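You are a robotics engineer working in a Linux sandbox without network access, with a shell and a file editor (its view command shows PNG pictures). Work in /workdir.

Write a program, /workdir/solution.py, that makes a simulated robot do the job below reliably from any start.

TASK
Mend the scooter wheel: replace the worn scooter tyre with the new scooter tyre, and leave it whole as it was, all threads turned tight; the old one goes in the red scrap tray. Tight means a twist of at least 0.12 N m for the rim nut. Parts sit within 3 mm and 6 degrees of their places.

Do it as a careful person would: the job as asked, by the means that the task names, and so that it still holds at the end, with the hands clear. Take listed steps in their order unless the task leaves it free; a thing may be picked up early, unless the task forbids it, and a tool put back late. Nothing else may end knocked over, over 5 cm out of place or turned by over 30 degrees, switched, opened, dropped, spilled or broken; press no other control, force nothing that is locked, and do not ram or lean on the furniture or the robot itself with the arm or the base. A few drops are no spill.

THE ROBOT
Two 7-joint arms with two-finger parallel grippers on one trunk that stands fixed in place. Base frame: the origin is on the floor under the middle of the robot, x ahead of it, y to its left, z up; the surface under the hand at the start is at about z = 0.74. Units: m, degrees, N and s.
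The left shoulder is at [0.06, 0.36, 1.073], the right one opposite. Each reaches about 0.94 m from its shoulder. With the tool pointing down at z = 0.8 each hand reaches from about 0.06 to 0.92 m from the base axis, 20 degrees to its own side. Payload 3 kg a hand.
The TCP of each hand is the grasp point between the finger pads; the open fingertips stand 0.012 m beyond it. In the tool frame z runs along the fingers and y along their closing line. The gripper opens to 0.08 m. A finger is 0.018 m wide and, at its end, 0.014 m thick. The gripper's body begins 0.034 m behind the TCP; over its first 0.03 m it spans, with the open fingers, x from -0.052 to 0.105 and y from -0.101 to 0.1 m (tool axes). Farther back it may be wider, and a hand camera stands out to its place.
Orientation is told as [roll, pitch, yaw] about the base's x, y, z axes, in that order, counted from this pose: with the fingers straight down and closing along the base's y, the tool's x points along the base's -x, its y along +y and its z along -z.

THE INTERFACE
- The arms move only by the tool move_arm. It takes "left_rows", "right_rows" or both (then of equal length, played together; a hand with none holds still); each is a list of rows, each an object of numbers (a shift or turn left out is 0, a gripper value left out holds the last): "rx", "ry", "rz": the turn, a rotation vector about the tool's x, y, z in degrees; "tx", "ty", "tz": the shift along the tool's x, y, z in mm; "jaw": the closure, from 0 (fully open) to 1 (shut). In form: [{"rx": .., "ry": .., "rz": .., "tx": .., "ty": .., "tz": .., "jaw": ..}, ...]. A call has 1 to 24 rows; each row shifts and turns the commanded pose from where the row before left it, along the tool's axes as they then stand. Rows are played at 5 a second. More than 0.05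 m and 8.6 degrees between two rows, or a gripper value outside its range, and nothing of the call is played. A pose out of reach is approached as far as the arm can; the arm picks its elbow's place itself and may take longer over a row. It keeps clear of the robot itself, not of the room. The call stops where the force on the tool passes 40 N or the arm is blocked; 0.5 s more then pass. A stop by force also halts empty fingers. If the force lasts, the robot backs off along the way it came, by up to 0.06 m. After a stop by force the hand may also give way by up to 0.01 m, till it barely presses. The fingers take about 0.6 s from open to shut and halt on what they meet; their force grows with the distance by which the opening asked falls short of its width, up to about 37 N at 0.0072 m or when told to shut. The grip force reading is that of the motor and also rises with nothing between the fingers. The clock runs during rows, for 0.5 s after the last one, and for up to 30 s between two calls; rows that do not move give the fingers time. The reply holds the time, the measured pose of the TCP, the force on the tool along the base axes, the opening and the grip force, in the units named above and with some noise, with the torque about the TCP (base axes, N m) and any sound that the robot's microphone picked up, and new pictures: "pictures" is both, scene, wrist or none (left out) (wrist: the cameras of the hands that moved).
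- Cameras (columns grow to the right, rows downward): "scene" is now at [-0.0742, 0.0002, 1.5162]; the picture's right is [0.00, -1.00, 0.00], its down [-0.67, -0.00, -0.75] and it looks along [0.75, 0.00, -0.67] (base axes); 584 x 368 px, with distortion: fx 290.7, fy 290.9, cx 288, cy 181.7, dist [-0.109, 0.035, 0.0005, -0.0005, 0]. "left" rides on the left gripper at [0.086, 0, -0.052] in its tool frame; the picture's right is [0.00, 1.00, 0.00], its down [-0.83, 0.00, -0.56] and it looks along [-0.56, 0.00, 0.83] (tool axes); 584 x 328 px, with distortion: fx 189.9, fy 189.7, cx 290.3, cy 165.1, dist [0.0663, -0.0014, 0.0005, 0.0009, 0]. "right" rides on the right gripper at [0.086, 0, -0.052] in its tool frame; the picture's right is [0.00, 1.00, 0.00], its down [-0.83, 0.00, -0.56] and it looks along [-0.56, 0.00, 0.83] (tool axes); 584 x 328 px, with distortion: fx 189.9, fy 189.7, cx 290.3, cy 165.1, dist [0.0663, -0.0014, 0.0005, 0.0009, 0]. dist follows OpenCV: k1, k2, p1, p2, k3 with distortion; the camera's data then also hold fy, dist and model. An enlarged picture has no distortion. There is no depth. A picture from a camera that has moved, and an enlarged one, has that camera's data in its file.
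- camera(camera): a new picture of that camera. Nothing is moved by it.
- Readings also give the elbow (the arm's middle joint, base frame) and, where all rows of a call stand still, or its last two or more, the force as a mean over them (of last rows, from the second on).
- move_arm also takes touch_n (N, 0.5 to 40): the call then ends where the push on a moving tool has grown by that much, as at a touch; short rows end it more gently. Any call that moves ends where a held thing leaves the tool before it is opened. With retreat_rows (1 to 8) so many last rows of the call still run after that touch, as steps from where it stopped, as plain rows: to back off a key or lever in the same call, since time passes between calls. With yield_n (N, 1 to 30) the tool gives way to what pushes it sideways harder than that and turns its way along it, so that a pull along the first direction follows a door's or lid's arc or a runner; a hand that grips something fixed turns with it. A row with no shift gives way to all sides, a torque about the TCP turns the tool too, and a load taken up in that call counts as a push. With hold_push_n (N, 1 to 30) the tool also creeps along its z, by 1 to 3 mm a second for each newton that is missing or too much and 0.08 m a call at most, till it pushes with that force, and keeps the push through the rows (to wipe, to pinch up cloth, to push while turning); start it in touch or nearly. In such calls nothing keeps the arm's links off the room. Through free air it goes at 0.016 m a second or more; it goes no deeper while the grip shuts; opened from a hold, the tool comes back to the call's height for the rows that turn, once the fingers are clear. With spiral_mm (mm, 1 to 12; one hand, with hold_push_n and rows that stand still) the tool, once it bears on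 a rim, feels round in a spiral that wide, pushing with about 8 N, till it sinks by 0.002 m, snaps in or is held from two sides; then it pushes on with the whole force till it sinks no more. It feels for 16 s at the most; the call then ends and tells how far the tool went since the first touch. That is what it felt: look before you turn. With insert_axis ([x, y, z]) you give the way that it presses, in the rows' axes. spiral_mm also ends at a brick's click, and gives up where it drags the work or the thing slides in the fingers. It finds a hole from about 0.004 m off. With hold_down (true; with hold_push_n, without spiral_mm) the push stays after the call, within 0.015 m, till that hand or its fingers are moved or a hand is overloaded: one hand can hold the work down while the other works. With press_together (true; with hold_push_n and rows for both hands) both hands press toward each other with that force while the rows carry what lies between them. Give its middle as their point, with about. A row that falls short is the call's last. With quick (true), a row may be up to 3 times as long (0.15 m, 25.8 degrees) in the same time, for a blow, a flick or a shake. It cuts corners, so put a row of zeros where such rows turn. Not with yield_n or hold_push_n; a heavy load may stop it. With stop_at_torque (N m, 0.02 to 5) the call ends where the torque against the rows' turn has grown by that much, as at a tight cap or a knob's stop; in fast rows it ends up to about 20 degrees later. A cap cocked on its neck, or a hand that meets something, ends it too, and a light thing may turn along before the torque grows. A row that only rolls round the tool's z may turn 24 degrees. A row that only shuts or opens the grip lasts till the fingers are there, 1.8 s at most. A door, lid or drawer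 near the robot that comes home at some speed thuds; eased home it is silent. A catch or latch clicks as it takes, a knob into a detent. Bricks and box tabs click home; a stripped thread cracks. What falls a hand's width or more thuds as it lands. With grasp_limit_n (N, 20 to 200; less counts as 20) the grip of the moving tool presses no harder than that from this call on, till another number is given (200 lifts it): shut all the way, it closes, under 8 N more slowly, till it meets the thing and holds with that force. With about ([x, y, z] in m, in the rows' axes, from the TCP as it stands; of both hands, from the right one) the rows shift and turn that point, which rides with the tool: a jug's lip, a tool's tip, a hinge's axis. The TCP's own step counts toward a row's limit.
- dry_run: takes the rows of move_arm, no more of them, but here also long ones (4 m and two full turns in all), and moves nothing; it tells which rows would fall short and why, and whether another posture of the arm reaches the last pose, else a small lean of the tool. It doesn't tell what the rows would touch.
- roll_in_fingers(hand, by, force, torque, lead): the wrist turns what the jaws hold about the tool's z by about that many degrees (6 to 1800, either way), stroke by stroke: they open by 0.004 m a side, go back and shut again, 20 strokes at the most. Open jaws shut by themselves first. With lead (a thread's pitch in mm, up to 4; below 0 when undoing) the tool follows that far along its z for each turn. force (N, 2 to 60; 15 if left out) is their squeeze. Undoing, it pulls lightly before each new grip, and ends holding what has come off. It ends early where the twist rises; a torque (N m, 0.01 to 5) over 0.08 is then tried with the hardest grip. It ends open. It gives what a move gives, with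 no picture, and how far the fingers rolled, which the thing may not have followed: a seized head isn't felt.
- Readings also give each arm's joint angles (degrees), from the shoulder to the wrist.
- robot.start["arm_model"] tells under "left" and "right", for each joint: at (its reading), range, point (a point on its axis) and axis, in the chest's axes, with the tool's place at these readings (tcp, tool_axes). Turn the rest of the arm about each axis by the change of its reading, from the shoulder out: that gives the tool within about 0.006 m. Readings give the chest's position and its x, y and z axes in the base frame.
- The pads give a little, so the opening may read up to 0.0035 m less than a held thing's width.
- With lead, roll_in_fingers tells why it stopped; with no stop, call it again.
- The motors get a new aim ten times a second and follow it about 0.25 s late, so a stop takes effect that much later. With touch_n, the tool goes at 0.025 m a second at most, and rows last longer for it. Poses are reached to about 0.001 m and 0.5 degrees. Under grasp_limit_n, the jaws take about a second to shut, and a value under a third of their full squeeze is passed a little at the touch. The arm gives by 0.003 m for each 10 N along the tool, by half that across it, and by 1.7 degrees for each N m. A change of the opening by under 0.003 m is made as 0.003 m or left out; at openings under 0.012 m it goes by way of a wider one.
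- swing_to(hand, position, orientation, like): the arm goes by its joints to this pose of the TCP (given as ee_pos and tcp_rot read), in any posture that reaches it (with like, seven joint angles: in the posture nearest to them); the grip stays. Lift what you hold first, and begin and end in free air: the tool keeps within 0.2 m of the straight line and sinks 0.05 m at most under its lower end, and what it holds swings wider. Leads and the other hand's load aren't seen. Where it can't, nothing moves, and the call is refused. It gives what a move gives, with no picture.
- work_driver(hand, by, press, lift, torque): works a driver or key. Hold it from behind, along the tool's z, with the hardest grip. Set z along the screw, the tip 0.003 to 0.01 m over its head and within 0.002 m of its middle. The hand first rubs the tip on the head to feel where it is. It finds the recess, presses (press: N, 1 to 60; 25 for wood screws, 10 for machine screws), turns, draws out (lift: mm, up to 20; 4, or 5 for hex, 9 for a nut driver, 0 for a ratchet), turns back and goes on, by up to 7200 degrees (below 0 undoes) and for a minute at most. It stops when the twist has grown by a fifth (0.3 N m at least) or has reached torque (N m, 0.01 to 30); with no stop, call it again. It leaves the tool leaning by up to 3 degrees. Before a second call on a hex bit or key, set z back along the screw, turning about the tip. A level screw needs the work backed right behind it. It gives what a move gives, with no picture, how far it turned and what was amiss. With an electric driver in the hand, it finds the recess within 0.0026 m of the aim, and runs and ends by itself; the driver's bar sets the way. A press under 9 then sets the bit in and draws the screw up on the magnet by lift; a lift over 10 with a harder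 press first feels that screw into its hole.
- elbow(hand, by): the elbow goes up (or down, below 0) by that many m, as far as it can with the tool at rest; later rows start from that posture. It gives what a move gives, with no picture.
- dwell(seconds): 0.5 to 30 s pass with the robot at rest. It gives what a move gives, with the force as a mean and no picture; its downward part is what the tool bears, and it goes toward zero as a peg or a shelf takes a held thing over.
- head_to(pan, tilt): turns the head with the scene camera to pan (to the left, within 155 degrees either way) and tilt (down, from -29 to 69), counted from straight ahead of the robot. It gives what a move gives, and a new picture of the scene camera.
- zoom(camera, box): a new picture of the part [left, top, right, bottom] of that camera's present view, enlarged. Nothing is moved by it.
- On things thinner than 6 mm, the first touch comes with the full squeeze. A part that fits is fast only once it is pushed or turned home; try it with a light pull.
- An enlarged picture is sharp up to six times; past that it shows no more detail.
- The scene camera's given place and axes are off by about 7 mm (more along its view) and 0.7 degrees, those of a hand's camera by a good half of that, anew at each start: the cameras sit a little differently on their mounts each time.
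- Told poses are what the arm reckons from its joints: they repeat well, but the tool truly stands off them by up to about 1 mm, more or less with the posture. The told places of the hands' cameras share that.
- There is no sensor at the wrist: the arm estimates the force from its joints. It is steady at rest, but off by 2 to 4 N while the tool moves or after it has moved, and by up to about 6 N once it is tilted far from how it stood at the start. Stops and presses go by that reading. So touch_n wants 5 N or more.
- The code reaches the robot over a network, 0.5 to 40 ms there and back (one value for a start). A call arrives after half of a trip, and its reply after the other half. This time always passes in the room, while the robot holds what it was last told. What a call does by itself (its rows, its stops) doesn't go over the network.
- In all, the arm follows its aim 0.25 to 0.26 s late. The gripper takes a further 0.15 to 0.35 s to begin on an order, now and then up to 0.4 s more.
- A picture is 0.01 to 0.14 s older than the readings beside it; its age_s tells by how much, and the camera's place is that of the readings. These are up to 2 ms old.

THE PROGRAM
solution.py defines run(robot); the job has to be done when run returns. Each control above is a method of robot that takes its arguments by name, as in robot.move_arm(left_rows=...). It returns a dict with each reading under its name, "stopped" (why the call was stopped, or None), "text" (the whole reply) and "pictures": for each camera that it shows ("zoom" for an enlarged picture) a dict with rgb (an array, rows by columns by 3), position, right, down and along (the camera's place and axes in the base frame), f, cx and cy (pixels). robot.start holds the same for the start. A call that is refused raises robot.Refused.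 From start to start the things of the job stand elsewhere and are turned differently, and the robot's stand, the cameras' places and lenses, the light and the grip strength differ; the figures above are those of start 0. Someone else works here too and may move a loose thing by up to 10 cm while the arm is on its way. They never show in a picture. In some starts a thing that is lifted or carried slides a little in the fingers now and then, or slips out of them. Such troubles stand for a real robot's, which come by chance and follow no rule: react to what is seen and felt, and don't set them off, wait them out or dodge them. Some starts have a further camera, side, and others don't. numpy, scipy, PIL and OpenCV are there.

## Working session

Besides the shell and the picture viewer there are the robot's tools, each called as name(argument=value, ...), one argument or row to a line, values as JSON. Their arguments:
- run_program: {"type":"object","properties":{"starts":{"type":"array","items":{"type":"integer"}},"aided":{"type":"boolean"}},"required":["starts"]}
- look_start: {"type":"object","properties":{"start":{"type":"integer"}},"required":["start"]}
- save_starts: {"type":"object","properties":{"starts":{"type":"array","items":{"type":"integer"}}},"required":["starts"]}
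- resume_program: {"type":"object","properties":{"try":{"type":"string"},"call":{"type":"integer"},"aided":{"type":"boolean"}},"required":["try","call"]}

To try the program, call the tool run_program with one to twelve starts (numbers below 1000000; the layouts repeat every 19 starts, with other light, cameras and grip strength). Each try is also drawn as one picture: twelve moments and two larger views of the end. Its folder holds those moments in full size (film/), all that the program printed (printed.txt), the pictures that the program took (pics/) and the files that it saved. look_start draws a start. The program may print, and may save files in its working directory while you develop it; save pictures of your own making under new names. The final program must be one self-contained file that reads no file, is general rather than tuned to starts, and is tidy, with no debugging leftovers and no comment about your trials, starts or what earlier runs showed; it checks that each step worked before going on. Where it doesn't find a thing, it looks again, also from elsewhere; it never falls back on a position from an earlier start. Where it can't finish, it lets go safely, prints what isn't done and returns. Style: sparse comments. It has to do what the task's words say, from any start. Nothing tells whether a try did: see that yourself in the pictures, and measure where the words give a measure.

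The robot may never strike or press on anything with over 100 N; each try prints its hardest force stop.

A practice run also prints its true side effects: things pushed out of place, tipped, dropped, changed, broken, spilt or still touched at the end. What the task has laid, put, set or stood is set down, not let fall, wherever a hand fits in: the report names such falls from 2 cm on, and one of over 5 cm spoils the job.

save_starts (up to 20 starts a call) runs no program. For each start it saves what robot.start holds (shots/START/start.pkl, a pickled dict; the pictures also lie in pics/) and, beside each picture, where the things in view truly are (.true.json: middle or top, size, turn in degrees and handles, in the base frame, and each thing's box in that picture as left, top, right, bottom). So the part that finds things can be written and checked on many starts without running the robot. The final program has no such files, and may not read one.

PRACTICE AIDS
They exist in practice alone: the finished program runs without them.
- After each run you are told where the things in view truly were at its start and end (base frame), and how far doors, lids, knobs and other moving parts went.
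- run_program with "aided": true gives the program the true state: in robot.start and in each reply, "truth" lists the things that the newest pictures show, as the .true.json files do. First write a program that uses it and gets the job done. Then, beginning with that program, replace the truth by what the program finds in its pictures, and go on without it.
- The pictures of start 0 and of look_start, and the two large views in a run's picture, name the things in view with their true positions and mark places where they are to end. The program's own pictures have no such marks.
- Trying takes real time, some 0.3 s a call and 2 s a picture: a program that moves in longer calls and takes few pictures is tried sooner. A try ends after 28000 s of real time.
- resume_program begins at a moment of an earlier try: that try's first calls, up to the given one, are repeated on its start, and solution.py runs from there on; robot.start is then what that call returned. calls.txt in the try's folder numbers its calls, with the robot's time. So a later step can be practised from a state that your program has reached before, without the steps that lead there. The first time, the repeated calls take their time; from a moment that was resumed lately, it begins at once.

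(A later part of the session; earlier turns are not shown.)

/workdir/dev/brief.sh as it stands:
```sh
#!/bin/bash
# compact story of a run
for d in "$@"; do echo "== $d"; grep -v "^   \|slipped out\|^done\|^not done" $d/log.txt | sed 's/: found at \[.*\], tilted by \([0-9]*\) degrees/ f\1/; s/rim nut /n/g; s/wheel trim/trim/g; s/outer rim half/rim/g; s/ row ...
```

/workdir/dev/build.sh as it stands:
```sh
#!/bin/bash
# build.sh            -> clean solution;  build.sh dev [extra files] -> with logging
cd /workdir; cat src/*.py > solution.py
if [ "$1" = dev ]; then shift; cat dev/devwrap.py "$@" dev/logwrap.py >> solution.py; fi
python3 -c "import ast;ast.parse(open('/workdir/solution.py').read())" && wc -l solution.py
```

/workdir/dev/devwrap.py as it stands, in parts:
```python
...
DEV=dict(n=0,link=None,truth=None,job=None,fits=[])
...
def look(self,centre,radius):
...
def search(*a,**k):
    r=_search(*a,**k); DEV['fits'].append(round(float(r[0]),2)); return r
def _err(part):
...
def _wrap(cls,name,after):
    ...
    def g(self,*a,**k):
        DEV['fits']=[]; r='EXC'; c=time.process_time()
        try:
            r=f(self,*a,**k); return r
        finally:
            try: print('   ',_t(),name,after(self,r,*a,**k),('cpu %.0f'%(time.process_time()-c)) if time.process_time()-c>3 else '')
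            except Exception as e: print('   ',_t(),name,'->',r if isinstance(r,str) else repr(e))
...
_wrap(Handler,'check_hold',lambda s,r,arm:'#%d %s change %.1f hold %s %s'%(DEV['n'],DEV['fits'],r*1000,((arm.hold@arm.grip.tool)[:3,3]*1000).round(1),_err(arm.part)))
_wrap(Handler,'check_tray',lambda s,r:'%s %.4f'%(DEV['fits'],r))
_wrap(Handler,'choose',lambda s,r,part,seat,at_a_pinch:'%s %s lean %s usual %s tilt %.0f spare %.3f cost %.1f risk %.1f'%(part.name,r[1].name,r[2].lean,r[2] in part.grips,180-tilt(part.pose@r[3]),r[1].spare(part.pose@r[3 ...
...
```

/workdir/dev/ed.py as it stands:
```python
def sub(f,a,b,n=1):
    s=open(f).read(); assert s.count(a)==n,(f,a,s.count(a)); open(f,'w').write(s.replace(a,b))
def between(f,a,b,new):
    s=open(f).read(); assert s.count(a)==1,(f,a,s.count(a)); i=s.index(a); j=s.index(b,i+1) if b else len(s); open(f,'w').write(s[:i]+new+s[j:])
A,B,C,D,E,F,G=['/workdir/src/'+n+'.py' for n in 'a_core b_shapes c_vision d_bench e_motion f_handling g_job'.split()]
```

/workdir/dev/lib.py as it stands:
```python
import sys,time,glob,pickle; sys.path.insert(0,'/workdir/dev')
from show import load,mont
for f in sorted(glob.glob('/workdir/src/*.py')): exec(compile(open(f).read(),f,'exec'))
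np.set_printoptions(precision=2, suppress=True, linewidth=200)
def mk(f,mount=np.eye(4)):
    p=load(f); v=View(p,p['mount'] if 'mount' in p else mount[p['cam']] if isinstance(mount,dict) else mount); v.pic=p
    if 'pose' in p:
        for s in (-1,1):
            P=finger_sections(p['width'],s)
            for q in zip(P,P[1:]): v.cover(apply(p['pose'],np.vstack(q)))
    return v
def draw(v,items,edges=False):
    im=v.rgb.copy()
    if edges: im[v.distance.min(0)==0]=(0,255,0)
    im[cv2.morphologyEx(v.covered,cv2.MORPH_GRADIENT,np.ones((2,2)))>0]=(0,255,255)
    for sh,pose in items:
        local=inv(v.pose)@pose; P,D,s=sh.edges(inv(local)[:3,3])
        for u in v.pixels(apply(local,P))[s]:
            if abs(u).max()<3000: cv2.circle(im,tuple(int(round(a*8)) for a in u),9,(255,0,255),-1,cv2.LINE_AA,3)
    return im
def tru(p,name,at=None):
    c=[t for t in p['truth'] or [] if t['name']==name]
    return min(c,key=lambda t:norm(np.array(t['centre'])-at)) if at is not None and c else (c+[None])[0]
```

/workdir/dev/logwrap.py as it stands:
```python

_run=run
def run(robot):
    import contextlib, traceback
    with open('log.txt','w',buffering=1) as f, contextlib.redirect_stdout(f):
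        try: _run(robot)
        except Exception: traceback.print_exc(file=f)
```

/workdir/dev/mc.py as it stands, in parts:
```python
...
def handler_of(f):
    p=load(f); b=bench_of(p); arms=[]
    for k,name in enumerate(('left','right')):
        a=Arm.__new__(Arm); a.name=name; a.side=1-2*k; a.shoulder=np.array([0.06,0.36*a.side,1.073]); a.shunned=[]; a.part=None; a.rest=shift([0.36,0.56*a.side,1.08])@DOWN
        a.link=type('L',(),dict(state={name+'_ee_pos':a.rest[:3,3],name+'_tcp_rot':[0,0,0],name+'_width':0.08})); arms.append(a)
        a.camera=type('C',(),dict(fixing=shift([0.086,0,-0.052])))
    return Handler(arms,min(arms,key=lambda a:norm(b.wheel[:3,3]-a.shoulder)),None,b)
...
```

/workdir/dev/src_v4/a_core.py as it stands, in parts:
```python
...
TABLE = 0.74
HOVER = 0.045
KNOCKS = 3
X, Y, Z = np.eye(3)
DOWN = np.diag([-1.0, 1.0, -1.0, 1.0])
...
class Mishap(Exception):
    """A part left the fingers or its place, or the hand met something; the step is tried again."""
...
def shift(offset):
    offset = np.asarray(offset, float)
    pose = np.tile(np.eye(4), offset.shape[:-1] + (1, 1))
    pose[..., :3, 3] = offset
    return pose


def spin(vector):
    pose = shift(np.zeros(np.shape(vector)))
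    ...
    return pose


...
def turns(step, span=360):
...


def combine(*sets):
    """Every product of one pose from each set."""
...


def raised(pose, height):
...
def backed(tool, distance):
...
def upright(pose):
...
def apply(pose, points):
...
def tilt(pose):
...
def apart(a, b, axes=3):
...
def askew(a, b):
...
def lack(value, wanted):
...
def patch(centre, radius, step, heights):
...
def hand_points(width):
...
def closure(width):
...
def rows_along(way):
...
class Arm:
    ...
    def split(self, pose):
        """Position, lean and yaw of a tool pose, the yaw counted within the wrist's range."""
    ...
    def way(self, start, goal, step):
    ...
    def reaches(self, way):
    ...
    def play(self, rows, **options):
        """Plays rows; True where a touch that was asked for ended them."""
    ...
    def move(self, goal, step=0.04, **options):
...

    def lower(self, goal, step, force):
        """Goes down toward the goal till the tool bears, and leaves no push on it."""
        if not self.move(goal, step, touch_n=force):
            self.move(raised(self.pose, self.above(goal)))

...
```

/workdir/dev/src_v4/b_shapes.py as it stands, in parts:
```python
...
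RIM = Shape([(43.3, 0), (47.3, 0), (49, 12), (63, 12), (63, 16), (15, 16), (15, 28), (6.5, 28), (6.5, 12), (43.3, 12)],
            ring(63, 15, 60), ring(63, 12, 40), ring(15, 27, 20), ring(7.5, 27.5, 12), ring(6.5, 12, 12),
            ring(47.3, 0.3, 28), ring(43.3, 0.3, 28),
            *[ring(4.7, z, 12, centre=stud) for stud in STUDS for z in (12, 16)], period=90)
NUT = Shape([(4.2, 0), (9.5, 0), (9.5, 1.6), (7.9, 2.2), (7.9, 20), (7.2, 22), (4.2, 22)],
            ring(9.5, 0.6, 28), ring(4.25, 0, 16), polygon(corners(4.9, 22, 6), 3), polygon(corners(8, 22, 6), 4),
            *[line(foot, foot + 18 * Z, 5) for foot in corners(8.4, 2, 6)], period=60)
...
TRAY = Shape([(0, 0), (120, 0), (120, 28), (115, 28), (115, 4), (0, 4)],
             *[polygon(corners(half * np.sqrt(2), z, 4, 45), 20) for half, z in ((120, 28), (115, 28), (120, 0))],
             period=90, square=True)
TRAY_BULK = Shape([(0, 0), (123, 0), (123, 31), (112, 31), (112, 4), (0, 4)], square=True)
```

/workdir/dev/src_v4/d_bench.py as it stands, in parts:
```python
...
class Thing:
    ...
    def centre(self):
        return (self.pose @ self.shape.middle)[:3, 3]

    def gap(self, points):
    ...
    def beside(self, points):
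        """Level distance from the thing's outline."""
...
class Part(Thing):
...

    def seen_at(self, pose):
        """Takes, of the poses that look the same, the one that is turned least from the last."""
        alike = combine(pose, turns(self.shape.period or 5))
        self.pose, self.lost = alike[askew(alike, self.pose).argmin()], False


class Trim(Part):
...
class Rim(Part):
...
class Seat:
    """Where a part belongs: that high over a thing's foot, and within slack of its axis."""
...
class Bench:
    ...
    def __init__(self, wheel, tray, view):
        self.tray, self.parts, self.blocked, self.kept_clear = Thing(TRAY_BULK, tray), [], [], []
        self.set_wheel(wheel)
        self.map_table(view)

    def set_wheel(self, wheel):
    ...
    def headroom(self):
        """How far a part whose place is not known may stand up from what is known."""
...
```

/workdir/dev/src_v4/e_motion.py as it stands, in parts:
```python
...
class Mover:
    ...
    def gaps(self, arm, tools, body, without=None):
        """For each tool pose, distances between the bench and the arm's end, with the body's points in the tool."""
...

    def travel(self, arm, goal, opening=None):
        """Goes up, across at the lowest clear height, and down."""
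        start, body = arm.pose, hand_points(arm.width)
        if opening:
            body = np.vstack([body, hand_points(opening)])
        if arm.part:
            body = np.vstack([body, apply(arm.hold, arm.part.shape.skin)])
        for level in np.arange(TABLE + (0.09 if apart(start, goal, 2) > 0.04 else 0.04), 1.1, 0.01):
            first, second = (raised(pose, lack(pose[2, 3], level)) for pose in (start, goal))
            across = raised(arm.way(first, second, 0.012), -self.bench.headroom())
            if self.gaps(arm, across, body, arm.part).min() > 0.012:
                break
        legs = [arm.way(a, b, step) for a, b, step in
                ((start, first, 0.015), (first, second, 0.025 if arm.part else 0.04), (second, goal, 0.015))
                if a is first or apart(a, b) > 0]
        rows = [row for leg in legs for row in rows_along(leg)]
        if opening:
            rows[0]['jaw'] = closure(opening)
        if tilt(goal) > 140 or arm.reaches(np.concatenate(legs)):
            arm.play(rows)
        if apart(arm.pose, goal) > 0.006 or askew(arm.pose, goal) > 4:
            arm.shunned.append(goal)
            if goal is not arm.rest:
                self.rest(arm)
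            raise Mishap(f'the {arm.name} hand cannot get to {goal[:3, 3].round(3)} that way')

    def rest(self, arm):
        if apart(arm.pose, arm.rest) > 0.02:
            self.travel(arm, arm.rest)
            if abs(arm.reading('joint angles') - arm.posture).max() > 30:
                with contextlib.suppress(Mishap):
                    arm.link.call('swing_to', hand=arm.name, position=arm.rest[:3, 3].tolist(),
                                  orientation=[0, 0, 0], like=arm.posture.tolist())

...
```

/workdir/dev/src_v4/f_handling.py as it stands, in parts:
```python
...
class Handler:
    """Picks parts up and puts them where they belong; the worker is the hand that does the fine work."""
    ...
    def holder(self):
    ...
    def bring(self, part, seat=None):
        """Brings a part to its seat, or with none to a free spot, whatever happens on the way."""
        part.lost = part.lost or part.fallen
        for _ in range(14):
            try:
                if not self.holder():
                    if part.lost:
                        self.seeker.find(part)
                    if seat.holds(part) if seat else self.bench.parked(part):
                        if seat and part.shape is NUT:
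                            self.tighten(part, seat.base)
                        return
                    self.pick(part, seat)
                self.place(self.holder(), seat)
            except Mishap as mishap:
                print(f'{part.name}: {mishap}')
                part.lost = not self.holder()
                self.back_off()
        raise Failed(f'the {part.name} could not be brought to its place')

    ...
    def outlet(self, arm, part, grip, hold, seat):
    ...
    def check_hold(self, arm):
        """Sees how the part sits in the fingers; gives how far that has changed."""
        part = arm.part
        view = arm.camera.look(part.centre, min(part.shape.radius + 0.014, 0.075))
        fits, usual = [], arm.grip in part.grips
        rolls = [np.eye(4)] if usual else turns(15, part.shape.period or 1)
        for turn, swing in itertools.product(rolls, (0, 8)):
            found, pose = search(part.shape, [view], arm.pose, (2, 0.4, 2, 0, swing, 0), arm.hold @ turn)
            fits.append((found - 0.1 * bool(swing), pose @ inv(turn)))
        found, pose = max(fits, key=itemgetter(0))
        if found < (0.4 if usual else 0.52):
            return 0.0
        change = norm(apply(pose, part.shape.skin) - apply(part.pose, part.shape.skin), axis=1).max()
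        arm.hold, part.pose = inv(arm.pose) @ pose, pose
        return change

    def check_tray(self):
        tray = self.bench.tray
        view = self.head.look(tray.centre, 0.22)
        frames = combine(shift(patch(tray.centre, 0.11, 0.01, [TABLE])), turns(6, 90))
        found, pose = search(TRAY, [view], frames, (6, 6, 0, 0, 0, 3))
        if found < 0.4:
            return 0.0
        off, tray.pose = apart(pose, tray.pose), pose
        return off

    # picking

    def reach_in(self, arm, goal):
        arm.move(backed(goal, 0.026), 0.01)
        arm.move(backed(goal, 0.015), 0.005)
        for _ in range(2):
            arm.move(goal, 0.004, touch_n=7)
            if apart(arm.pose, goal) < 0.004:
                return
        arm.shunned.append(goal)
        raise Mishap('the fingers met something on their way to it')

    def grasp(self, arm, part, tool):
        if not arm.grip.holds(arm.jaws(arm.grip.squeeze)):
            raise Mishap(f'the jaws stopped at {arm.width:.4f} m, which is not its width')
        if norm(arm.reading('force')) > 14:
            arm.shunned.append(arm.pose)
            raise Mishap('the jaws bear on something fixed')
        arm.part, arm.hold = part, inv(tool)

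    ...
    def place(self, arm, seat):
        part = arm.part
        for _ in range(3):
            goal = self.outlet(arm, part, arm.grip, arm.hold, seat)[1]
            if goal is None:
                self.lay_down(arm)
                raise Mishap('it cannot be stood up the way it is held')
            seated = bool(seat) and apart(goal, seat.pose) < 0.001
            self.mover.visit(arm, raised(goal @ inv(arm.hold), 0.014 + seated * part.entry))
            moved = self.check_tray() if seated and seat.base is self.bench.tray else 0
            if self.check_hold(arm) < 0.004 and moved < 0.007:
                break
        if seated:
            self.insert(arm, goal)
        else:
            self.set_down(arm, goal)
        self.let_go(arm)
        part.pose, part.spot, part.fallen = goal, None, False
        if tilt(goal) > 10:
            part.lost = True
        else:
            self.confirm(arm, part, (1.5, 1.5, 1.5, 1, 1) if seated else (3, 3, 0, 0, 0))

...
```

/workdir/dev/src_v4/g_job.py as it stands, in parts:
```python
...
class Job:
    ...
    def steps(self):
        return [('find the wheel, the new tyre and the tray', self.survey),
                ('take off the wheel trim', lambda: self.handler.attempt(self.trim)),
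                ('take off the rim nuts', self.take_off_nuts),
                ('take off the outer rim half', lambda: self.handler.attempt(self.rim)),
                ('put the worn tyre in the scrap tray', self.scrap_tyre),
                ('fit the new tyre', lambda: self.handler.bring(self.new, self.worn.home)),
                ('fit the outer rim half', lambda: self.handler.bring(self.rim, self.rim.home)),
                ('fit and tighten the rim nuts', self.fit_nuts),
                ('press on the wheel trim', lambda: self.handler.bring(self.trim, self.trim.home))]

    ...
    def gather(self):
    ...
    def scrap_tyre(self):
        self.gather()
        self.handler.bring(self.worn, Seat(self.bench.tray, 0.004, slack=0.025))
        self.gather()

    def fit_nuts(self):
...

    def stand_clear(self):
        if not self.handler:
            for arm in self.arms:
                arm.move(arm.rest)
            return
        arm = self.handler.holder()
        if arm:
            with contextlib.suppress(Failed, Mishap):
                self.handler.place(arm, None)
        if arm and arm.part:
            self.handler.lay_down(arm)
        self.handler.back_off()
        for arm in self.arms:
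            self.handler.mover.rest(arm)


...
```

```bash
cd /workdir && cat > /tmp/e.py <<'EOF'
exec(open('/workdir/dev/ed.py').read())
sub(A,"HOVER = 0.045\n","HOVER = 0.045\nCLUTTER = 0.057  # no loose thing on the table stands higher\n")
sub(B,"(112, 4), (0, 4)], square=True)","(112, 4), (0, 4)], period=90, square=True)")
seen='''
    def seen_at(self, pose):
        """Takes, of the poses that look the same, the one that is turned least from the last."""
        alike = combine(pose, turns(self.shape.period or 5))
        self.pose, self.lost = alike[askew(alike, self.pose).argmin()], False
'''
sub(D,seen,"")
sub(D,"""        return (self.pose @ self.shape.middle)[:3, 3]
""","""        return (self.pose @ self.shape.middle)[:3, 3]
"""+seen)
between(E,"    def travel(self","        if apart(arm.pose, goal) > 0.006",'''    def travel(self, arm, goal, opening=None):
        """Goes up, across at the lowest clear height, and down: by feel where something may have been put."""
        start, body = arm.pose, hand_points(arm.width)
        if opening:
            body = np.vstack([body, hand_points(opening)])
        if arm.part:
            body = np.vstack([body, apply(arm.hold, arm.part.shape.skin)])
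        safe = TABLE + CLUTTER + goal[2, 3] - apply(goal, body)[:, 2].min()
        for level in np.arange(max(TABLE + 0.09, safe) if apart(start, goal, 2) > 0.04 else TABLE + 0.04, 1.1, 0.01):
            first, second = (raised(pose, lack(pose[2, 3], level)) for pose in (start, goal))
            across = raised(arm.way(first, second, 0.012), -self.bench.headroom())
            if self.gaps(arm, across, body, arm.part).min() > 0.012:
                break
        brink = raised(goal, lack(goal[2, 3], min(level, safe)))
        legs = [arm.way(a, b, step) for a, b, step in
                ((start, first, 0.015), (first, second, 0.025 if arm.part else 0.04), (second, brink, 0.015))
                if a is first or apart(a, b) > 0]
        rows = [row for leg in legs for row in rows_along(leg)]
        if opening:
            rows[0]['jaw'] = closure(opening)
        if tilt(goal) > 140 or arm.reaches(np.concatenate(legs + [goal[None]])):
            arm.play(rows)
            if apart(brink, goal) > 0 and not arm.feel(goal):
                arm.move(second, 0.015)
                arm.move(first, 0.025)
                raise self.hindrance(arm, goal)
''')
sub(E,"""    def rest(self, arm):
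""","""    def hindrance(self, arm, goal):
        arm.shunned.append(goal)
        self.bench.blocked.append(Thing(RIM, upright(goal)))
        return Mishap('something is in the way')

    def rest(self, arm):
""")
sub(A,"""    def lower(self, goal, step, force):
""","""    def feel(self, goal):
        \"\"\"Goes slowly to the goal; False where something keeps the tool from it.\"\"\"
        for _ in range(2):
            self.move(goal, 0.004, touch_n=7)
            if apart(self.pose, goal) < 0.004:
                return True
        return False

    def lower(self, goal, step, force):
""")
between(F,"    def reach_in(self","    def grasp(self",'''    def reach_in(self, arm, goal):
        if not all(arm.feel(backed(goal, back)) for back in (0.026, 0.015, 0)):
            raise self.mover.hindrance(arm, goal)

''')
between(F,"    def check_tray(self","    # picking",'''    def follow(self, thing, least=0.56):
        """True where the head's camera shows that the thing has been moved; its pose is then put right."""
        shape = TRAY if thing is self.bench.tray else thing.shape
        view = self.head.look(thing.centre, shape.radius + 0.1)
        frames = combine(shift(patch(thing.centre, 0.11, 0.009, thing.pose[2, 3:])), turns(6, shape.period or 1))
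        found, pose = search(shape, [view], frames, (5, 5, 0, 0, 0, 3 if shape.period else 0))
        moved = found > least and (0.003 if shape is TRAY else 0.012) < apart(pose, thing.pose) < 0.12
        if moved:
            thing.seen_at(pose)
        return moved

    def glance(self):
        self.follow(self.bench.tray)
        for part in self.bench.parts:
            if part.shape is not NUT and not part.lost and tilt(part.pose) < 4 and part.pose[2, 3] < TABLE + 0.007:
                self.follow(part)

    def look_round(self):
        for arm in self.arms:
            self.mover.rest(arm)
        self.glance()
        self.bench.blocked = []

''')
sub(F,"""                if not self.holder():
                    if part.lost:
""","""                if not self.holder():
                    if self.bench.blocked:
                        self.look_round()
                    if part.lost:
""")
sub(F,"""        part = arm.part
        for _ in range(3):
            goal =""","""        part = arm.part
        if not seat or arm.grip not in part.grips:
            self.glance()
        for _ in range(3):
            goal =""")
sub(F,"""            moved = self.check_tray() if seated and seat.base is self.bench.tray else 0
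            if self.check_hold(arm) < 0.004 and moved < 0.007:
""","""            moved = seated and seat.base is self.bench.tray and self.follow(seat.base, 0.4)
            if self.check_hold(arm) < 0.004 and not moved:
""")
sub(G,"""self.handler.bring(self.trim, self.trim.home))]""","""self.handler.bring(self.trim, self.trim.home)),
                ('see that the worn tyre still lies in the tray', self.last_look)]""")
sub(G,"Seat(self.bench.tray, 0.004, slack=0.025))\n        self.gather()\n","self.bench.scrap)\n        self.gather()\n")
sub(G,"    def stand_clear(self):\n","""    def last_look(self):
        self.handler.look_round()
        self.handler.bring(self.worn, self.bench.scrap)

    def stand_clear(self):
""")
sub(D,"        self.set_wheel(wheel)\n        self.map_table","        self.scrap = Seat(self.tray, 0.004, slack=0.025)\n        self.set_wheel(wheel)\n        self.map_table")
sub('/workdir/dev/devwrap.py',"_wrap(Handler,'check_tray',lambda s,r:'%s %.4f'%(DEV['fits'],r))","_wrap(Handler,'follow',lambda s,r,thing,least=0:'#%d %s %s %s off %.0f at %s'%(DEV['n'],getattr(thing,'name','tray'),DEV['fits'],r,1000*apart(DEV['last'],thing.pose),thing.pose[:2,3]))")
sub('/workdir/dev/devwrap.py',"DEV['fits'].append(round(float(r[0]),2));","DEV['fits'].append(round(float(r[0]),2)); DEV['last']=r[1];")
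EOF
python3 /tmp/e.py; awk 'length>120{print FILENAME": "FNR}' src/*.py; python3 dev/mock2.py 7 | tail -32; grep -h check_tray runs/03[01]*/log.txt runs/02[38]*/log.txt | awk '{print $3,$4}' | tr '\n' ';'; cat dev/rebench.py
```

```text
take off the wheel trim 55
  put rim nut 1 [ 0.76  -0.18   0.761] yaw 60 lean 0 spare 0.076
  put rim nut 2 [ 0.81  -0.19   0.761] yaw 75 lean 0 spare 0.030
  put rim nut 3 [ 0.74  -0.52   0.761] yaw 60 lean 0 spare 0.100
  put rim nut 4 [ 0.64  -0.26   0.761] yaw 60 lean 0 spare 0.208
take off the rim nuts 373
  choose outer rim half right lean 0 yaw 89 twist 17 spare 0.046 0.1s
  put outer rim half [0.65  0.16  0.767] yaw 90 lean 0 spare 0.014
take off the outer rim half 396
  choose worn tyre right lean 20 yaw 174 twist 102 spare 0.097 0.3s
  put worn tyre [ 0.8   -0.35   0.798] yaw 111 lean 20 spare 0.082
put the worn tyre in the scrap tray 422
  choose new tyre left lean 20 yaw -81 twist -39 spare 0.032 0.1s
  put new tyre [ 0.74  -0.02   0.824] yaw -177 lean 20 spare 0.079
fit the new tyre 449
  choose outer rim half right lean 0 yaw 0 twist -86 spare 0.014 0.0s
  put outer rim half [ 0.74  -0.02   0.836] yaw -1 lean 0 spare 0.046
fit the outer rim half 479
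  choose rim nut 1 right lean 0 yaw 60 twist 1 spare 0.076 0.0s
  put rim nut 1 [0.764 0.004 0.854] yaw 59 lean 0 spare 0.014
  choose rim nut 2 right lean 0 yaw 75 twist 17 spare 0.031 0.0s
  put rim nut 2 [ 0.716 -0.044  0.854] yaw 59 lean 0 spare 0.079
  choose rim nut 3 right lean 0 yaw 0 twist -32 spare 0.100 0.0s
  put rim nut 3 [ 0.764 -0.044  0.854] yaw -1 lean 0 spare 0.036
  choose rim nut 4 right lean 0 yaw 0 twist -55 spare 0.209 0.0s
  put rim nut 4 [0.716 0.004 0.854] yaw -1 lean 0 spare 0.056
fit and tighten the rim nuts 890
  choose wheel trim right lean 0 yaw 30 twist -34 spare 0.187 0.1s
  put wheel trim [ 0.74  -0.02   0.869] yaw 15 lean 0 spare 0.047
press on the wheel trim 910
see that the worn tyre still lies in the tray 914
[-0.17 -0.63  0.  ] [0.5  0.62 0.  ]
[0.59] 0.0008;[0.52] 0.0007;[0.42] 0.0053;[0.52] 0.0001;[0.61] 0.0006;[0.47] 0.0010;[0.59] 0.0006;[0.53] 0.0013;[0.33] 0.0000;[0.53] 0.0003;[0.57] 0.0006;[0.54] 0.0004;[0.59] 0.0048;[0.22] 0.0000;[0.54] 0.0007;[0.42] 0.0005;[0.54] 0.0016;[0.52] 0.0013;[0.61] 0.0010;[0.62] 0.0001;[0.64] 0.0007;[0.56] 0.0009;[0.59] 0.0009;[0.59] 0.0009;[0.57] 0.0008;[0.6] 0.0005;[0.49] 0.0009;[0.67] 0.0008;[0.56] 0.0006;[0.56] 0.0008;[0.59] 0.0010;[0.6] 0.0002;[0.59] 0.0002;[0.6] 0.0004;[0.51] 0.0005;[0.41] 0.0126;[0.51] 0.0034;[0.55] 0.0001;[0.36] 0.0000;[0.59] 0.0017;[0.46] 0.0003;[0.55] 0.0012;[0.46] 0.0004;[0.38] 0.0000;[0.59] 0.0004;[0.36] 0.0000;[0.59] 0.0008;[0.53] 0.0015;[0.58] 0.0007;exec(open('/workdir/dev/lib.py').read())
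KEY={'rim nut':'rim nut','wheel t':'wheel trim','outer r':'outer rim half','new tyr':'new scooter tyre','worn ty':'worn scooter tyre'}
def bench_of(p):
    s=p['state']; b=Bench.__new__(Bench); b.tray=Thing(TRAY,s['tray']); b.parts=[]; b.blocked=[]; b.kept_clear=[]; b.set_wheel(s['wheel'])
    for cls,name,pose,lost in s['parts']:
        q=globals()[cls](name,pose); q.lost=lost; b.parts.append(q)
    W=s['wheel'][:3,3]; b.cells=grid(W[0]+np.arange(-0.19,0.5,0.01),W[1]+np.arange(-0.61,0.62,0.01),[TABLE]); d=b.cells-W
    b.inset=np.minimum(np.minimum(d[:,0]+0.2,0.5-d[:,0]),0.62-abs(d[:,1]))
    return b
def pairs(folder):
    fs=sorted(glob.glob(folder+'/*_examine.pkl')); out=[]; i=0
    num=lambda f:int(f.split('/')[-1].split('_')[0])
    while i+1<len(fs):
        if num(fs[i+1])==num(fs[i])+1: out.append(fs[i:i+2]); i+=2
        else: i+=1
    return out
def truth_of(views,part,b):
    c=[t for v in views for t in v.pic['truth'] or [] if t['name']==KEY[part.name[:7]]]
    c=[t for t in c if all(norm(np.array(t['centre'])-o.centre)>0.008 for o in b.parts if o is not part and not o.lost and o.shape is part.shape)]
    return c[0] if c else None
```

```bash
cd /workdir && cat > /tmp/e.py <<'EOF'
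exec(open('/workdir/dev/ed.py').read())
sub(F,"(0.003 if shape is TRAY else 0.012) <","0.01 <")
EOF
python3 /tmp/e.py
cat > dev/mc3.py <<'EOF'
"""does the rim find a spot after a big thing was moved?"""
__name__='x'; exec(open('/workdir/dev/mc.py').read())
rng=np.random.default_rng(0); seen={}
for d in sorted(glob.glob('runs/0[23][038]_start*')):
    n=int(d.split('start')[1])
    if n>=200 and n%19 not in seen and glob.glob(d+'/028_confirm.pkl') and 'slipped' not in open(d+'/log.txt').read()[:4000]: seen[n%19]=d+'/028_confirm.pkl'
for lay,f in sorted(seen.items()):
    bad=tot=0
    for i in range(40):
        h=handler_of(f); b=h.bench; b.tray.shape=TRAY_BULK; P={p.name:p for p in b.parts}; t=[P['new tyre'],b.tray,P['wheel trim']][i%3]
        t.pose=shift(rng.uniform(0.04,0.1)*spin(Z*rng.uniform(0,360))[:3,0])@t.pose
        if min(t.beside(o.centre[None])[0]-o.shape.radius for o in b.parts if o is not t)<0: continue
        rim=P['outer rim half']; g=Rim.grips[0]; tot+=1; bad+=h.outlet(h.worker,rim,g,inv(g.tool),None)[1] is None
    print(lay,b.wheel[:2,3],h.worker.name,bad,'/',tot)
EOF
python3 dev/mc3.py
cat > dev/stress3.py <<'EOF'

# ================= STRESS 3: believe that a big thing stands elsewhere, so that the spot falls on it
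STRESS=dict(rng=np.random.default_rng(),done=set())
_glance=Handler.glance
def mislead(self,arm):
    rng=STRESS['rng']; job=DEV['job']; part=arm.part
    for _ in range(80):
        thing=[job.new,self.bench.tray,job.trim][rng.integers(3)]
        if thing is part: continue
        true=Thing(thing.shape,thing.pose); thing.pose=shift(rng.uniform(0.06,0.1)*spin(Z*rng.uniform(0,360))[:3,0])@thing.pose
        goal=self.outlet(arm,part,arm.grip,arm.hold,None)[1]
        if goal is not None and true.beside(goal[None,:3,3])[0]<part.shape.radius-0.012:
            print('MISLED',part.name,getattr(thing,'name','tray'),'true',true.pose[:2,3],'believed',thing.pose[:2,3]); return
        thing.pose=true.pose
def glance(self):
    arm=self.holder(); go=arm and arm.part.name not in STRESS['done'] and arm.part.name in ('wheel trim','rim nut 1','rim nut 3','outer rim half')
    before=STRESS['rng'].random()<0.4
    if go: STRESS['done'].add(arm.part.name)
    if go and before: mislead(self,arm)
    _glance(self)
    if go and not before: mislead(self,arm)
Handler.glance=glance
EOF
dev/build.sh dev dev/stress3.py
```

```text
0 [0.74 0.03] left 0 / 25
1 [0.74 0.08] left 0 / 28
2 [0.74 0.03] left 0 / 22
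3 [0.79 0.13] left 0 / 27
4 [0.74 0.03] left 0 / 21
5 [ 0.74 -0.07] right 0 / 23
6 [0.74 0.08] left 0 / 21
7 [ 0.74 -0.02] right 0 / 24
8 [0.74 0.03] left 0 / 30
9 [0.79 0.13] left 0 / 22
10 [0.74 0.03] left 0 / 22
11 [0.74 0.03] left 0 / 23
12 [0.74 0.03] left 0 / 24
13 [ 0.74 -0.07] right 0 / 29
14 [0.74 0.03] left 0 / 23
16 [ 0.74 -0.07] right 0 / 20
17 [ 0.74 -0.02] right 0 / 26
18 [0.74 0.03] left 0 / 19
1688 solution.py
```

run_program(
  starts=[600,520,521,522,523,524,525,526,527,528,529,530],
  aided=true,
)

```text
start 600: the program ran to its end; ended at 1234 s after 669 calls; force stops 0; side effects: none; picture: runs/033_start600/film.png
truly, at the start (base frame, m): new scooter tyre middle [0.772, 0.28, 0.765], turned 110.0 degrees; outer rim half middle [0.74, 0.03, 0.822], turned -90.0 degrees; wheel trim middle [0.74, 0.03, 0.852], turned -90.0 degrees; worn scooter tyre middle [0.74, 0.03, 0.795], turned -90.0 degrees; red scrap tray top [0.8, -0.3, 0.744], turned -90.0 degrees; scrap tray middle [0.8, -0.3, 0.754], turned -90.0 degrees
truly, at the end (base frame, m): new scooter tyre middle [0.74, 0.03, 0.795], turned -7.0 degrees; outer rim half middle [0.74, 0.03, 0.822], turned -90.0 degrees; wheel trim middle [0.74, 0.03, 0.852], turned -90.0 degrees; worn scooter tyre middle [0.801, -0.299, 0.769], turned -149.0 degrees; red scrap tray top [0.8, -0.3, 0.744], turned -90.0 degrees

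start 520: the program ran to its end; ended at 1230 s after 666 calls; force stops 0; side effects: none; picture: runs/033_start520/film.png
truly, at the start (base frame, m): new scooter tyre middle [0.819, 0.401, 0.765], turned -59.0 degrees; outer rim half middle [0.74, -0.02, 0.822], turned -90.0 degrees; wheel trim middle [0.74, -0.02, 0.852], turned -90.0 degrees; worn scooter tyre middle [0.74, -0.02, 0.795], turned -90.0 degrees; red scrap tray top [0.8, -0.35, 0.744], turned -90.0 degrees
truly, at the end (base frame, m): new scooter tyre middle [0.74, -0.021, 0.795], turned -155.0 degrees; outer rim half middle [0.739, -0.02, 0.822], turned -90.0 degrees; wheel trim middle [0.74, -0.02, 0.852], turned -90.0 degrees; worn scooter tyre middle [0.8, -0.35, 0.769], turned -153.0 degrees; red scrap tray top [0.8, -0.35, 0.744], turned -90.0 degrees

start 521: the program ran to its end; ended at 1260 s after 666 calls; force stops 0; side effects: none; picture: runs/033_start521/film.png
truly, at the start (base frame, m): new scooter tyre middle [0.9, 0.398, 0.765], turned -35.0 degrees; outer rim half middle [0.74, 0.03, 0.822], turned -90.0 degrees; wheel trim middle [0.74, 0.03, 0.852], turned -90.0 degrees; worn scooter tyre middle [0.74, 0.03, 0.795], turned -90.0 degrees; red scrap tray top [0.8, -0.3, 0.744], turned -90.0 degrees
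truly, at the end (base frame, m): new scooter tyre middle [0.74, 0.031, 0.795], turned -47.0 degrees; outer rim half middle [0.74, 0.03, 0.822], turned 0.0 degrees; wheel trim middle [0.74, 0.03, 0.852], turned -90.0 degrees; worn scooter tyre middle [0.799, -0.3, 0.769], turned -150.0 degrees; red scrap tray top [0.8, -0.3, 0.744], turned -90.0 degrees

start 522: the program ran to its end; ended at 1332 s after 716 calls; force stops 0; side effects: none; picture: runs/033_start522/film.png
truly, at the start (base frame, m): new scooter tyre middle [0.792, 0.461, 0.765], turned -66.0 degrees; outer rim half middle [0.79, 0.13, 0.822], turned -90.0 degrees; wheel trim middle [0.79, 0.13, 0.852], turned -90.0 degrees; worn scooter tyre middle [0.79, 0.13, 0.795], turned -90.0 degrees; red scrap tray top [0.85, -0.2, 0.744], turned -90.0 degrees
truly, at the end (base frame, m): new scooter tyre middle [0.79, 0.13, 0.795], turned -103.0 degrees; outer rim half middle [0.789, 0.13, 0.822], turned -90.0 degrees; wheel trim middle [0.79, 0.13, 0.852], turned -99.0 degrees; worn scooter tyre middle [0.85, -0.199, 0.769], turned -148.0 degrees; red scrap tray top [0.85, -0.2, 0.744], turned -90.0 degrees

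start 523: the program ran to its end; ended at 1259 s after 695 calls; force stops 0; side effects: none; picture: runs/033_start523/film.png
truly, at the start (base frame, m): new scooter tyre middle [0.774, 0.34, 0.765], turned 158.0 degrees; outer rim half middle [0.74, 0.03, 0.822], turned -90.0 degrees; wheel trim middle [0.74, 0.03, 0.852], turned -90.0 degrees; worn scooter tyre middle [0.74, 0.03, 0.795], turned -90.0 degrees; red scrap tray top [0.8, -0.3, 0.744], turned -90.0 degrees
truly, at the end (base frame, m): new scooter tyre middle [0.74, 0.03, 0.795], turned 36.0 degrees; outer rim half middle [0.739, 0.031, 0.822], turned -90.0 degrees; wheel trim middle [0.74, 0.03, 0.852], turned -91.0 degrees; worn scooter tyre middle [0.799, -0.298, 0.769], turned -150.0 degrees; red scrap tray top [0.8, -0.3, 0.744], turned -90.0 degrees

start 524: the program ran to its end; ended at 1274 s after 687 calls; force stops 0; side effects: none; picture: runs/033_start524/film.png
truly, at the start (base frame, m): new scooter tyre middle [0.772, 0.28, 0.765], turned 110.0 degrees; outer rim half middle [0.74, 0.03, 0.822], turned -90.0 degrees; wheel trim middle [0.74, 0.03, 0.852], turned -90.0 degrees; worn scooter tyre middle [0.74, 0.03, 0.795], turned -90.0 degrees; red scrap tray top [0.8, -0.3, 0.744], turned -90.0 degrees; scrap tray middle [0.8, -0.3, 0.754], turned -90.0 degrees
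truly, at the end (base frame, m): new scooter tyre middle [0.74, 0.03, 0.795], turned 14.0 degrees; outer rim half middle [0.74, 0.031, 0.822], turned -90.0 degrees; wheel trim middle [0.74, 0.03, 0.852], turned -89.0 degrees; worn scooter tyre middle [0.802, -0.299, 0.769], turned -152.0 degrees; red scrap tray top [0.8, -0.3, 0.744], turned -90.0 degrees

start 525: the program ran to its end; ended at 1267 s after 719 calls; force stops 0; side effects: none; picture: runs/033_start525/film.png
truly, at the start (base frame, m): new scooter tyre middle [0.785, 0.32, 0.765], turned -98.0 degrees; outer rim half middle [0.74, 0.03, 0.822], turned -90.0 degrees; wheel trim middle [0.74, 0.03, 0.852], turned -90.0 degrees; worn scooter tyre middle [0.74, 0.03, 0.795], turned -90.0 degrees; red scrap tray top [0.8, -0.3, 0.744], turned -90.0 degrees; scrap tray middle [0.8, -0.3, 0.754], turned -90.0 degrees
truly, at the end (base frame, m): new scooter tyre middle [0.74, 0.03, 0.795], turned 166.0 degrees; outer rim half middle [0.74, 0.031, 0.822], turned -90.0 degrees; wheel trim middle [0.74, 0.03, 0.852], turned -90.0 degrees; worn scooter tyre middle [0.799, -0.298, 0.769], turned -150.0 degrees; red scrap tray top [0.8, -0.3, 0.744], turned -90.0 degrees

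start 526: the program ran to its end; ended at 1746 s after 985 calls; force stops 0; side effects: none; picture: runs/033_start526/film.png
truly, at the start (base frame, m): new scooter tyre middle [0.809, 0.322, 0.765], turned -141.0 degrees; outer rim half middle [0.74, -0.07, 0.822], turned -90.0 degrees; wheel trim middle [0.74, -0.07, 0.852], turned -90.0 degrees; worn scooter tyre middle [0.74, -0.07, 0.795], turned -90.0 degrees; red scrap tray top [0.8, -0.4, 0.744], turned -90.0 degrees
truly, at the end (base frame, m): new scooter tyre middle [0.74, -0.069, 0.795], turned 126.0 degrees; outer rim half middle [0.74, -0.07, 0.822], turned -90.0 degrees; wheel trim middle [0.74, -0.07, 0.852], turned -89.0 degrees; worn scooter tyre middle [0.802, -0.399, 0.769], turned -90.0 degrees; red scrap tray top [0.8, -0.4, 0.744], turned -90.0 degrees

start 527: the program ran to its end; ended at 1236 s after 676 calls; force stops 0; side effects: none; picture: runs/033_start527/film.png
truly, at the start (base frame, m): new scooter tyre middle [0.722, 0.296, 0.765], turned -12.0 degrees; outer rim half middle [0.74, 0.03, 0.822], turned -90.0 degrees; wheel trim middle [0.74, 0.03, 0.852], turned -90.0 degrees; worn scooter tyre middle [0.74, 0.03, 0.795], turned -90.0 degrees; red scrap tray top [0.8, -0.3, 0.744], turned -90.0 degrees; scrap tray middle [0.8, -0.3, 0.754], turned -90.0 degrees
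truly, at the end (base frame, m): new scooter tyre middle [0.741, 0.03, 0.795], turned 180.0 degrees; outer rim half middle [0.74, 0.03, 0.822], turned -90.0 degrees; wheel trim middle [0.74, 0.03, 0.852], turned -90.0 degrees; worn scooter tyre middle [0.798, -0.298, 0.769], turned -150.0 degrees; red scrap tray top [0.8, -0.3, 0.744], turned -90.0 degrees

start 528: the program ran to its end; ended at 1317 s after 740 calls; force stops 0; side effects: none; picture: runs/033_start528/film.png
truly, at the start (base frame, m): new scooter tyre middle [0.746, 0.341, 0.765], turned 147.0 degrees; outer rim half middle [0.74, 0.03, 0.822], turned -90.0 degrees; wheel trim middle [0.74, 0.03, 0.852], turned -90.0 degrees; worn scooter tyre middle [0.74, 0.03, 0.795], turned -90.0 degrees; red scrap tray top [0.8, -0.3, 0.744], turned -90.0 degrees; scrap tray middle [0.8, -0.3, 0.754], turned -90.0 degrees
truly, at the end (base frame, m): new scooter tyre middle [0.74, 0.031, 0.795], turned -22.0 degrees; outer rim half middle [0.74, 0.031, 0.822], turned -90.0 degrees; wheel trim middle [0.74, 0.03, 0.852], turned -90.0 degrees; worn scooter tyre middle [0.805, -0.3, 0.769], turned -149.0 degrees; red scrap tray top [0.8, -0.3, 0.744], turned -90.0 degrees

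start 529: the program ran to its end; ended at 1200 s after 647 calls; force stops 0; side effects: none; picture: runs/033_start529/film.png
truly, at the start (base frame, m): new scooter tyre middle [0.728, 0.315, 0.765], turned 53.0 degrees; outer rim half middle [0.74, -0.07, 0.822], turned -90.0 degrees; wheel trim middle [0.74, -0.07, 0.852], turned -90.0 degrees; worn scooter tyre middle [0.74, -0.07, 0.795], turned -90.0 degrees; red scrap tray top [0.8, -0.4, 0.744], turned -90.0 degrees
truly, at the end (base frame, m): new scooter tyre middle [0.74, -0.069, 0.795], turned -116.0 degrees; outer rim half middle [0.739, -0.07, 0.822], turned -90.0 degrees; wheel trim middle [0.74, -0.07, 0.852], turned -90.0 degrees; worn scooter tyre middle [0.803, -0.402, 0.769], turned -90.0 degrees; red scrap tray top [0.8, -0.4, 0.744], turned -90.0 degrees

start 530: the program ran to its end; ended at 1223 s after 670 calls; force stops 0; side effects: none; picture: runs/033_start530/film.png
truly, at the start (base frame, m): new scooter tyre middle [0.752, 0.293, 0.765], turned 20.0 degrees; outer rim half middle [0.74, -0.02, 0.822], turned -90.0 degrees; wheel trim middle [0.74, -0.02, 0.852], turned -90.0 degrees; worn scooter tyre middle [0.74, -0.02, 0.795], turned -90.0 degrees; red scrap tray top [0.8, -0.35, 0.744], turned -90.0 degrees
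truly, at the end (base frame, m): new scooter tyre middle [0.741, -0.02, 0.795], turned -121.0 degrees; outer rim half middle [0.74, -0.02, 0.822], turned -90.0 degrees; wheel trim middle [0.74, -0.02, 0.852], turned -93.0 degrees; worn scooter tyre middle [0.799, -0.35, 0.769], turned -153.0 degrees; red scrap tray top [0.8, -0.35, 0.744], turned -90.0 degrees
```

```bash
cd /workdir; dev/brief.sh runs/033_* | sed 's/ true \[[^]]*\] believed \[[^]]*\]//g; s/something is in the way/WAY/g' | grep -v '^$' | cut -c1-900
python3 - <<'EOF'
import re,glob,collections,numpy as np
D=collections.defaultdict(list)
for f in sorted(glob.glob('/workdir/runs/033_*/log.txt')):
    for l in open(f):
        m=re.search(r'follow #\d+ (.*) \[([\d.]+)\] (True|False) off (\d+)',l)
        if m: D[m[1]].append((float(m[2]),m[3]=='True',int(m[4])))
for k,v in D.items():
    v=np.array(v); same=(v[:,1]==0)&(v[:,2]<=10)
    print(k,len(v),'same',same.sum(),np.percentile(v[same,0],[0,10,50]).round(2),'off',np.percentile(v[same,2],[50,100]),'| moved',sorted(v[v[:,1]==1,0].tolist()),'| rejected',[(float(a),int(c)) for a,b,c in v[(v[:,1]==0)&~same]])
EOF
```

```text
== runs/033_start520
MISLED trim tray|trim: WAY|MISLED rim tray|rim: WAY|
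== runs/033_start521
MISLED n1 trim|MISLED n3 trim|MISLED rim trim|rim: it is not seen where it should be|rim f0|
== runs/033_start522
MISLED trim tray|trim f32|MISLED n1 new tyre|n1: WAY|MISLED n3 trim|n3: WAY|MISLED rim new tyre|rim: WAY|rim: it cannot be stood up the way it is held|rim f0|n1: it is not seen where it should be|n1 f0|
== runs/033_start523
MISLED trim new tyre|trim: WAY|MISLED n1 new tyre|n1: WAY|n1: WAY|n1: WAY|MISLED n3 new tyre|n3: WAY|MISLED rim new tyre|rim: WAY|
== runs/033_start524
MISLED trim new tyre|trim: WAY|MISLED n1 new tyre|MISLED n3 new tyre|n3: WAY|MISLED rim new tyre|rim: WAY|
== runs/033_start525
MISLED trim new tyre|trim: WAY|MISLED n1 new tyre|n1: WAY|MISLED n3 new tyre|n3: WAY|n3: WAY|MISLED rim new tyre|rim: WAY|
== runs/033_start526
MISLED trim tray|trim: WAY|n3 f179|n3: WAY|n3 f179|n3: WAY|n3 f179|n3: WAY|n3: WAY|n3: WAY|n3: WAY|n3: WAY|n3 f96|n3: WAY|n3 f96|n3 f179|n3 f179|n3: WAY|n3 f180|n3: WAY|the n3 could not be brought to its place; going on for now|MISLED rim tray|rim: WAY|n3 f179|n3 f93|n3 f0|n1: it is not seen where it should be|n1 f93|n1 f0|n4: it is not seen where it should be|n4 f0|
== runs/033_start527
MISLED trim new tyre|trim: WAY|MISLED n1 new tyre|MISLED n3 new tyre|n3: WAY|n3: WAY|MISLED rim new tyre|
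== runs/033_start528
MISLED trim new tyre|MISLED n1 new tyre|n1: WAY|MISLED n3 new tyre|n3: WAY|n3: WAY|MISLED rim new tyre|rim: WAY|rim: WAY|n2: it is not seen where it should be|n2 f0|
== runs/033_start529
MISLED trim tray|MISLED n3 trim|n3: WAY|
== runs/033_start530
MISLED trim tray|trim: WAY|MISLED rim tray|rim: WAY|
== runs/033_start600
MISLED trim new tyre|MISLED n1 new tyre|n1: WAY|MISLED n3 trim|n3: WAY|MISLED rim new tyre|rim: WAY|
tray 182 same 171 [0.27 0.49 0.73] off [1. 5.] | moved [0.57, 0.58, 0.65, 0.7, 0.73, 0.73, 0.73, 0.74] | rejected [(0.48, 98), (0.3, 27), (0.27, 114)]
new tyre 155 same 92 [0.22 0.63 0.81] off [2. 3.] | moved [0.57, 0.59, 0.59, 0.71, 0.78, 0.85, 0.87, 0.87, 0.87, 0.87, 0.88, 0.88, 0.88, 0.88, 0.88, 0.88, 0.88, 0.89, 0.89, 0.89, 0.89, 0.9, 0.9, 0.91, 0.91] | rejected [(0.15, 91), (0.17, 42), (0.19, 138), (0.14, 57), (0.16, 73), (0.17, 157), (0.13, 90), (0.42, 92), (0.42, 92), (0.42, 92), (0.17, 96), (0.15, 61), (0.2, 35), (0.1, 61), (0.11, 142), (0.12, 68), (0.43, 75), (0.16, 58), (0.17, 123), (0.15, 122), (0.15, 68), (0.15, 17), (0.23, 77), (0.43, 83), (0.45, 83), (0.17, 78), (0.19, 117), (0.18, 78), (0.2, 75), (0.11, 133), (0.13, 119), (0.15, 35), (0.14, 37), (0.17, 95), (0.19, 107), (0.16, 95), (0.16, 94), (0.15, 103)]
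wheel trim 138 same 100 [0.23 0.43 0.82] off [2. 3.] | moved [0.65, 0.71, 0.79, 0.81, 0.81, 0.84] | rejected [(0.11, 129), (0.16, 69), (0.13, 58), (0.14, 112), (0.15, 51), (0.09, 148), (0.1, 100), (0.12, 100), (0.14, 134), (0.11, 155), (0.11, 139), (0.11, 133), (0.1, 163), (0.08, 107), (0.08, 92), (0.13, 68), (0.14, 108), (0.16, 88), (0.14, 80), (0.15, 45), (0.14, 74), (0.17, 133), (0.21, 46), (0.17, 108), (0.21, 30), (0.16, 102), (0.23, 56), (0.21, 94), (0.17, 98), (0.2, 96), (0.18, 51), (0.18, 135)]
outer rim half 10 same 10 [0.76 0.8  0.84] off [1. 3.] | moved [] | rejected []
worn tyre 15 same 15 [0.42 0.71 0.77] off [2. 6.] | moved [] | rejected []
```

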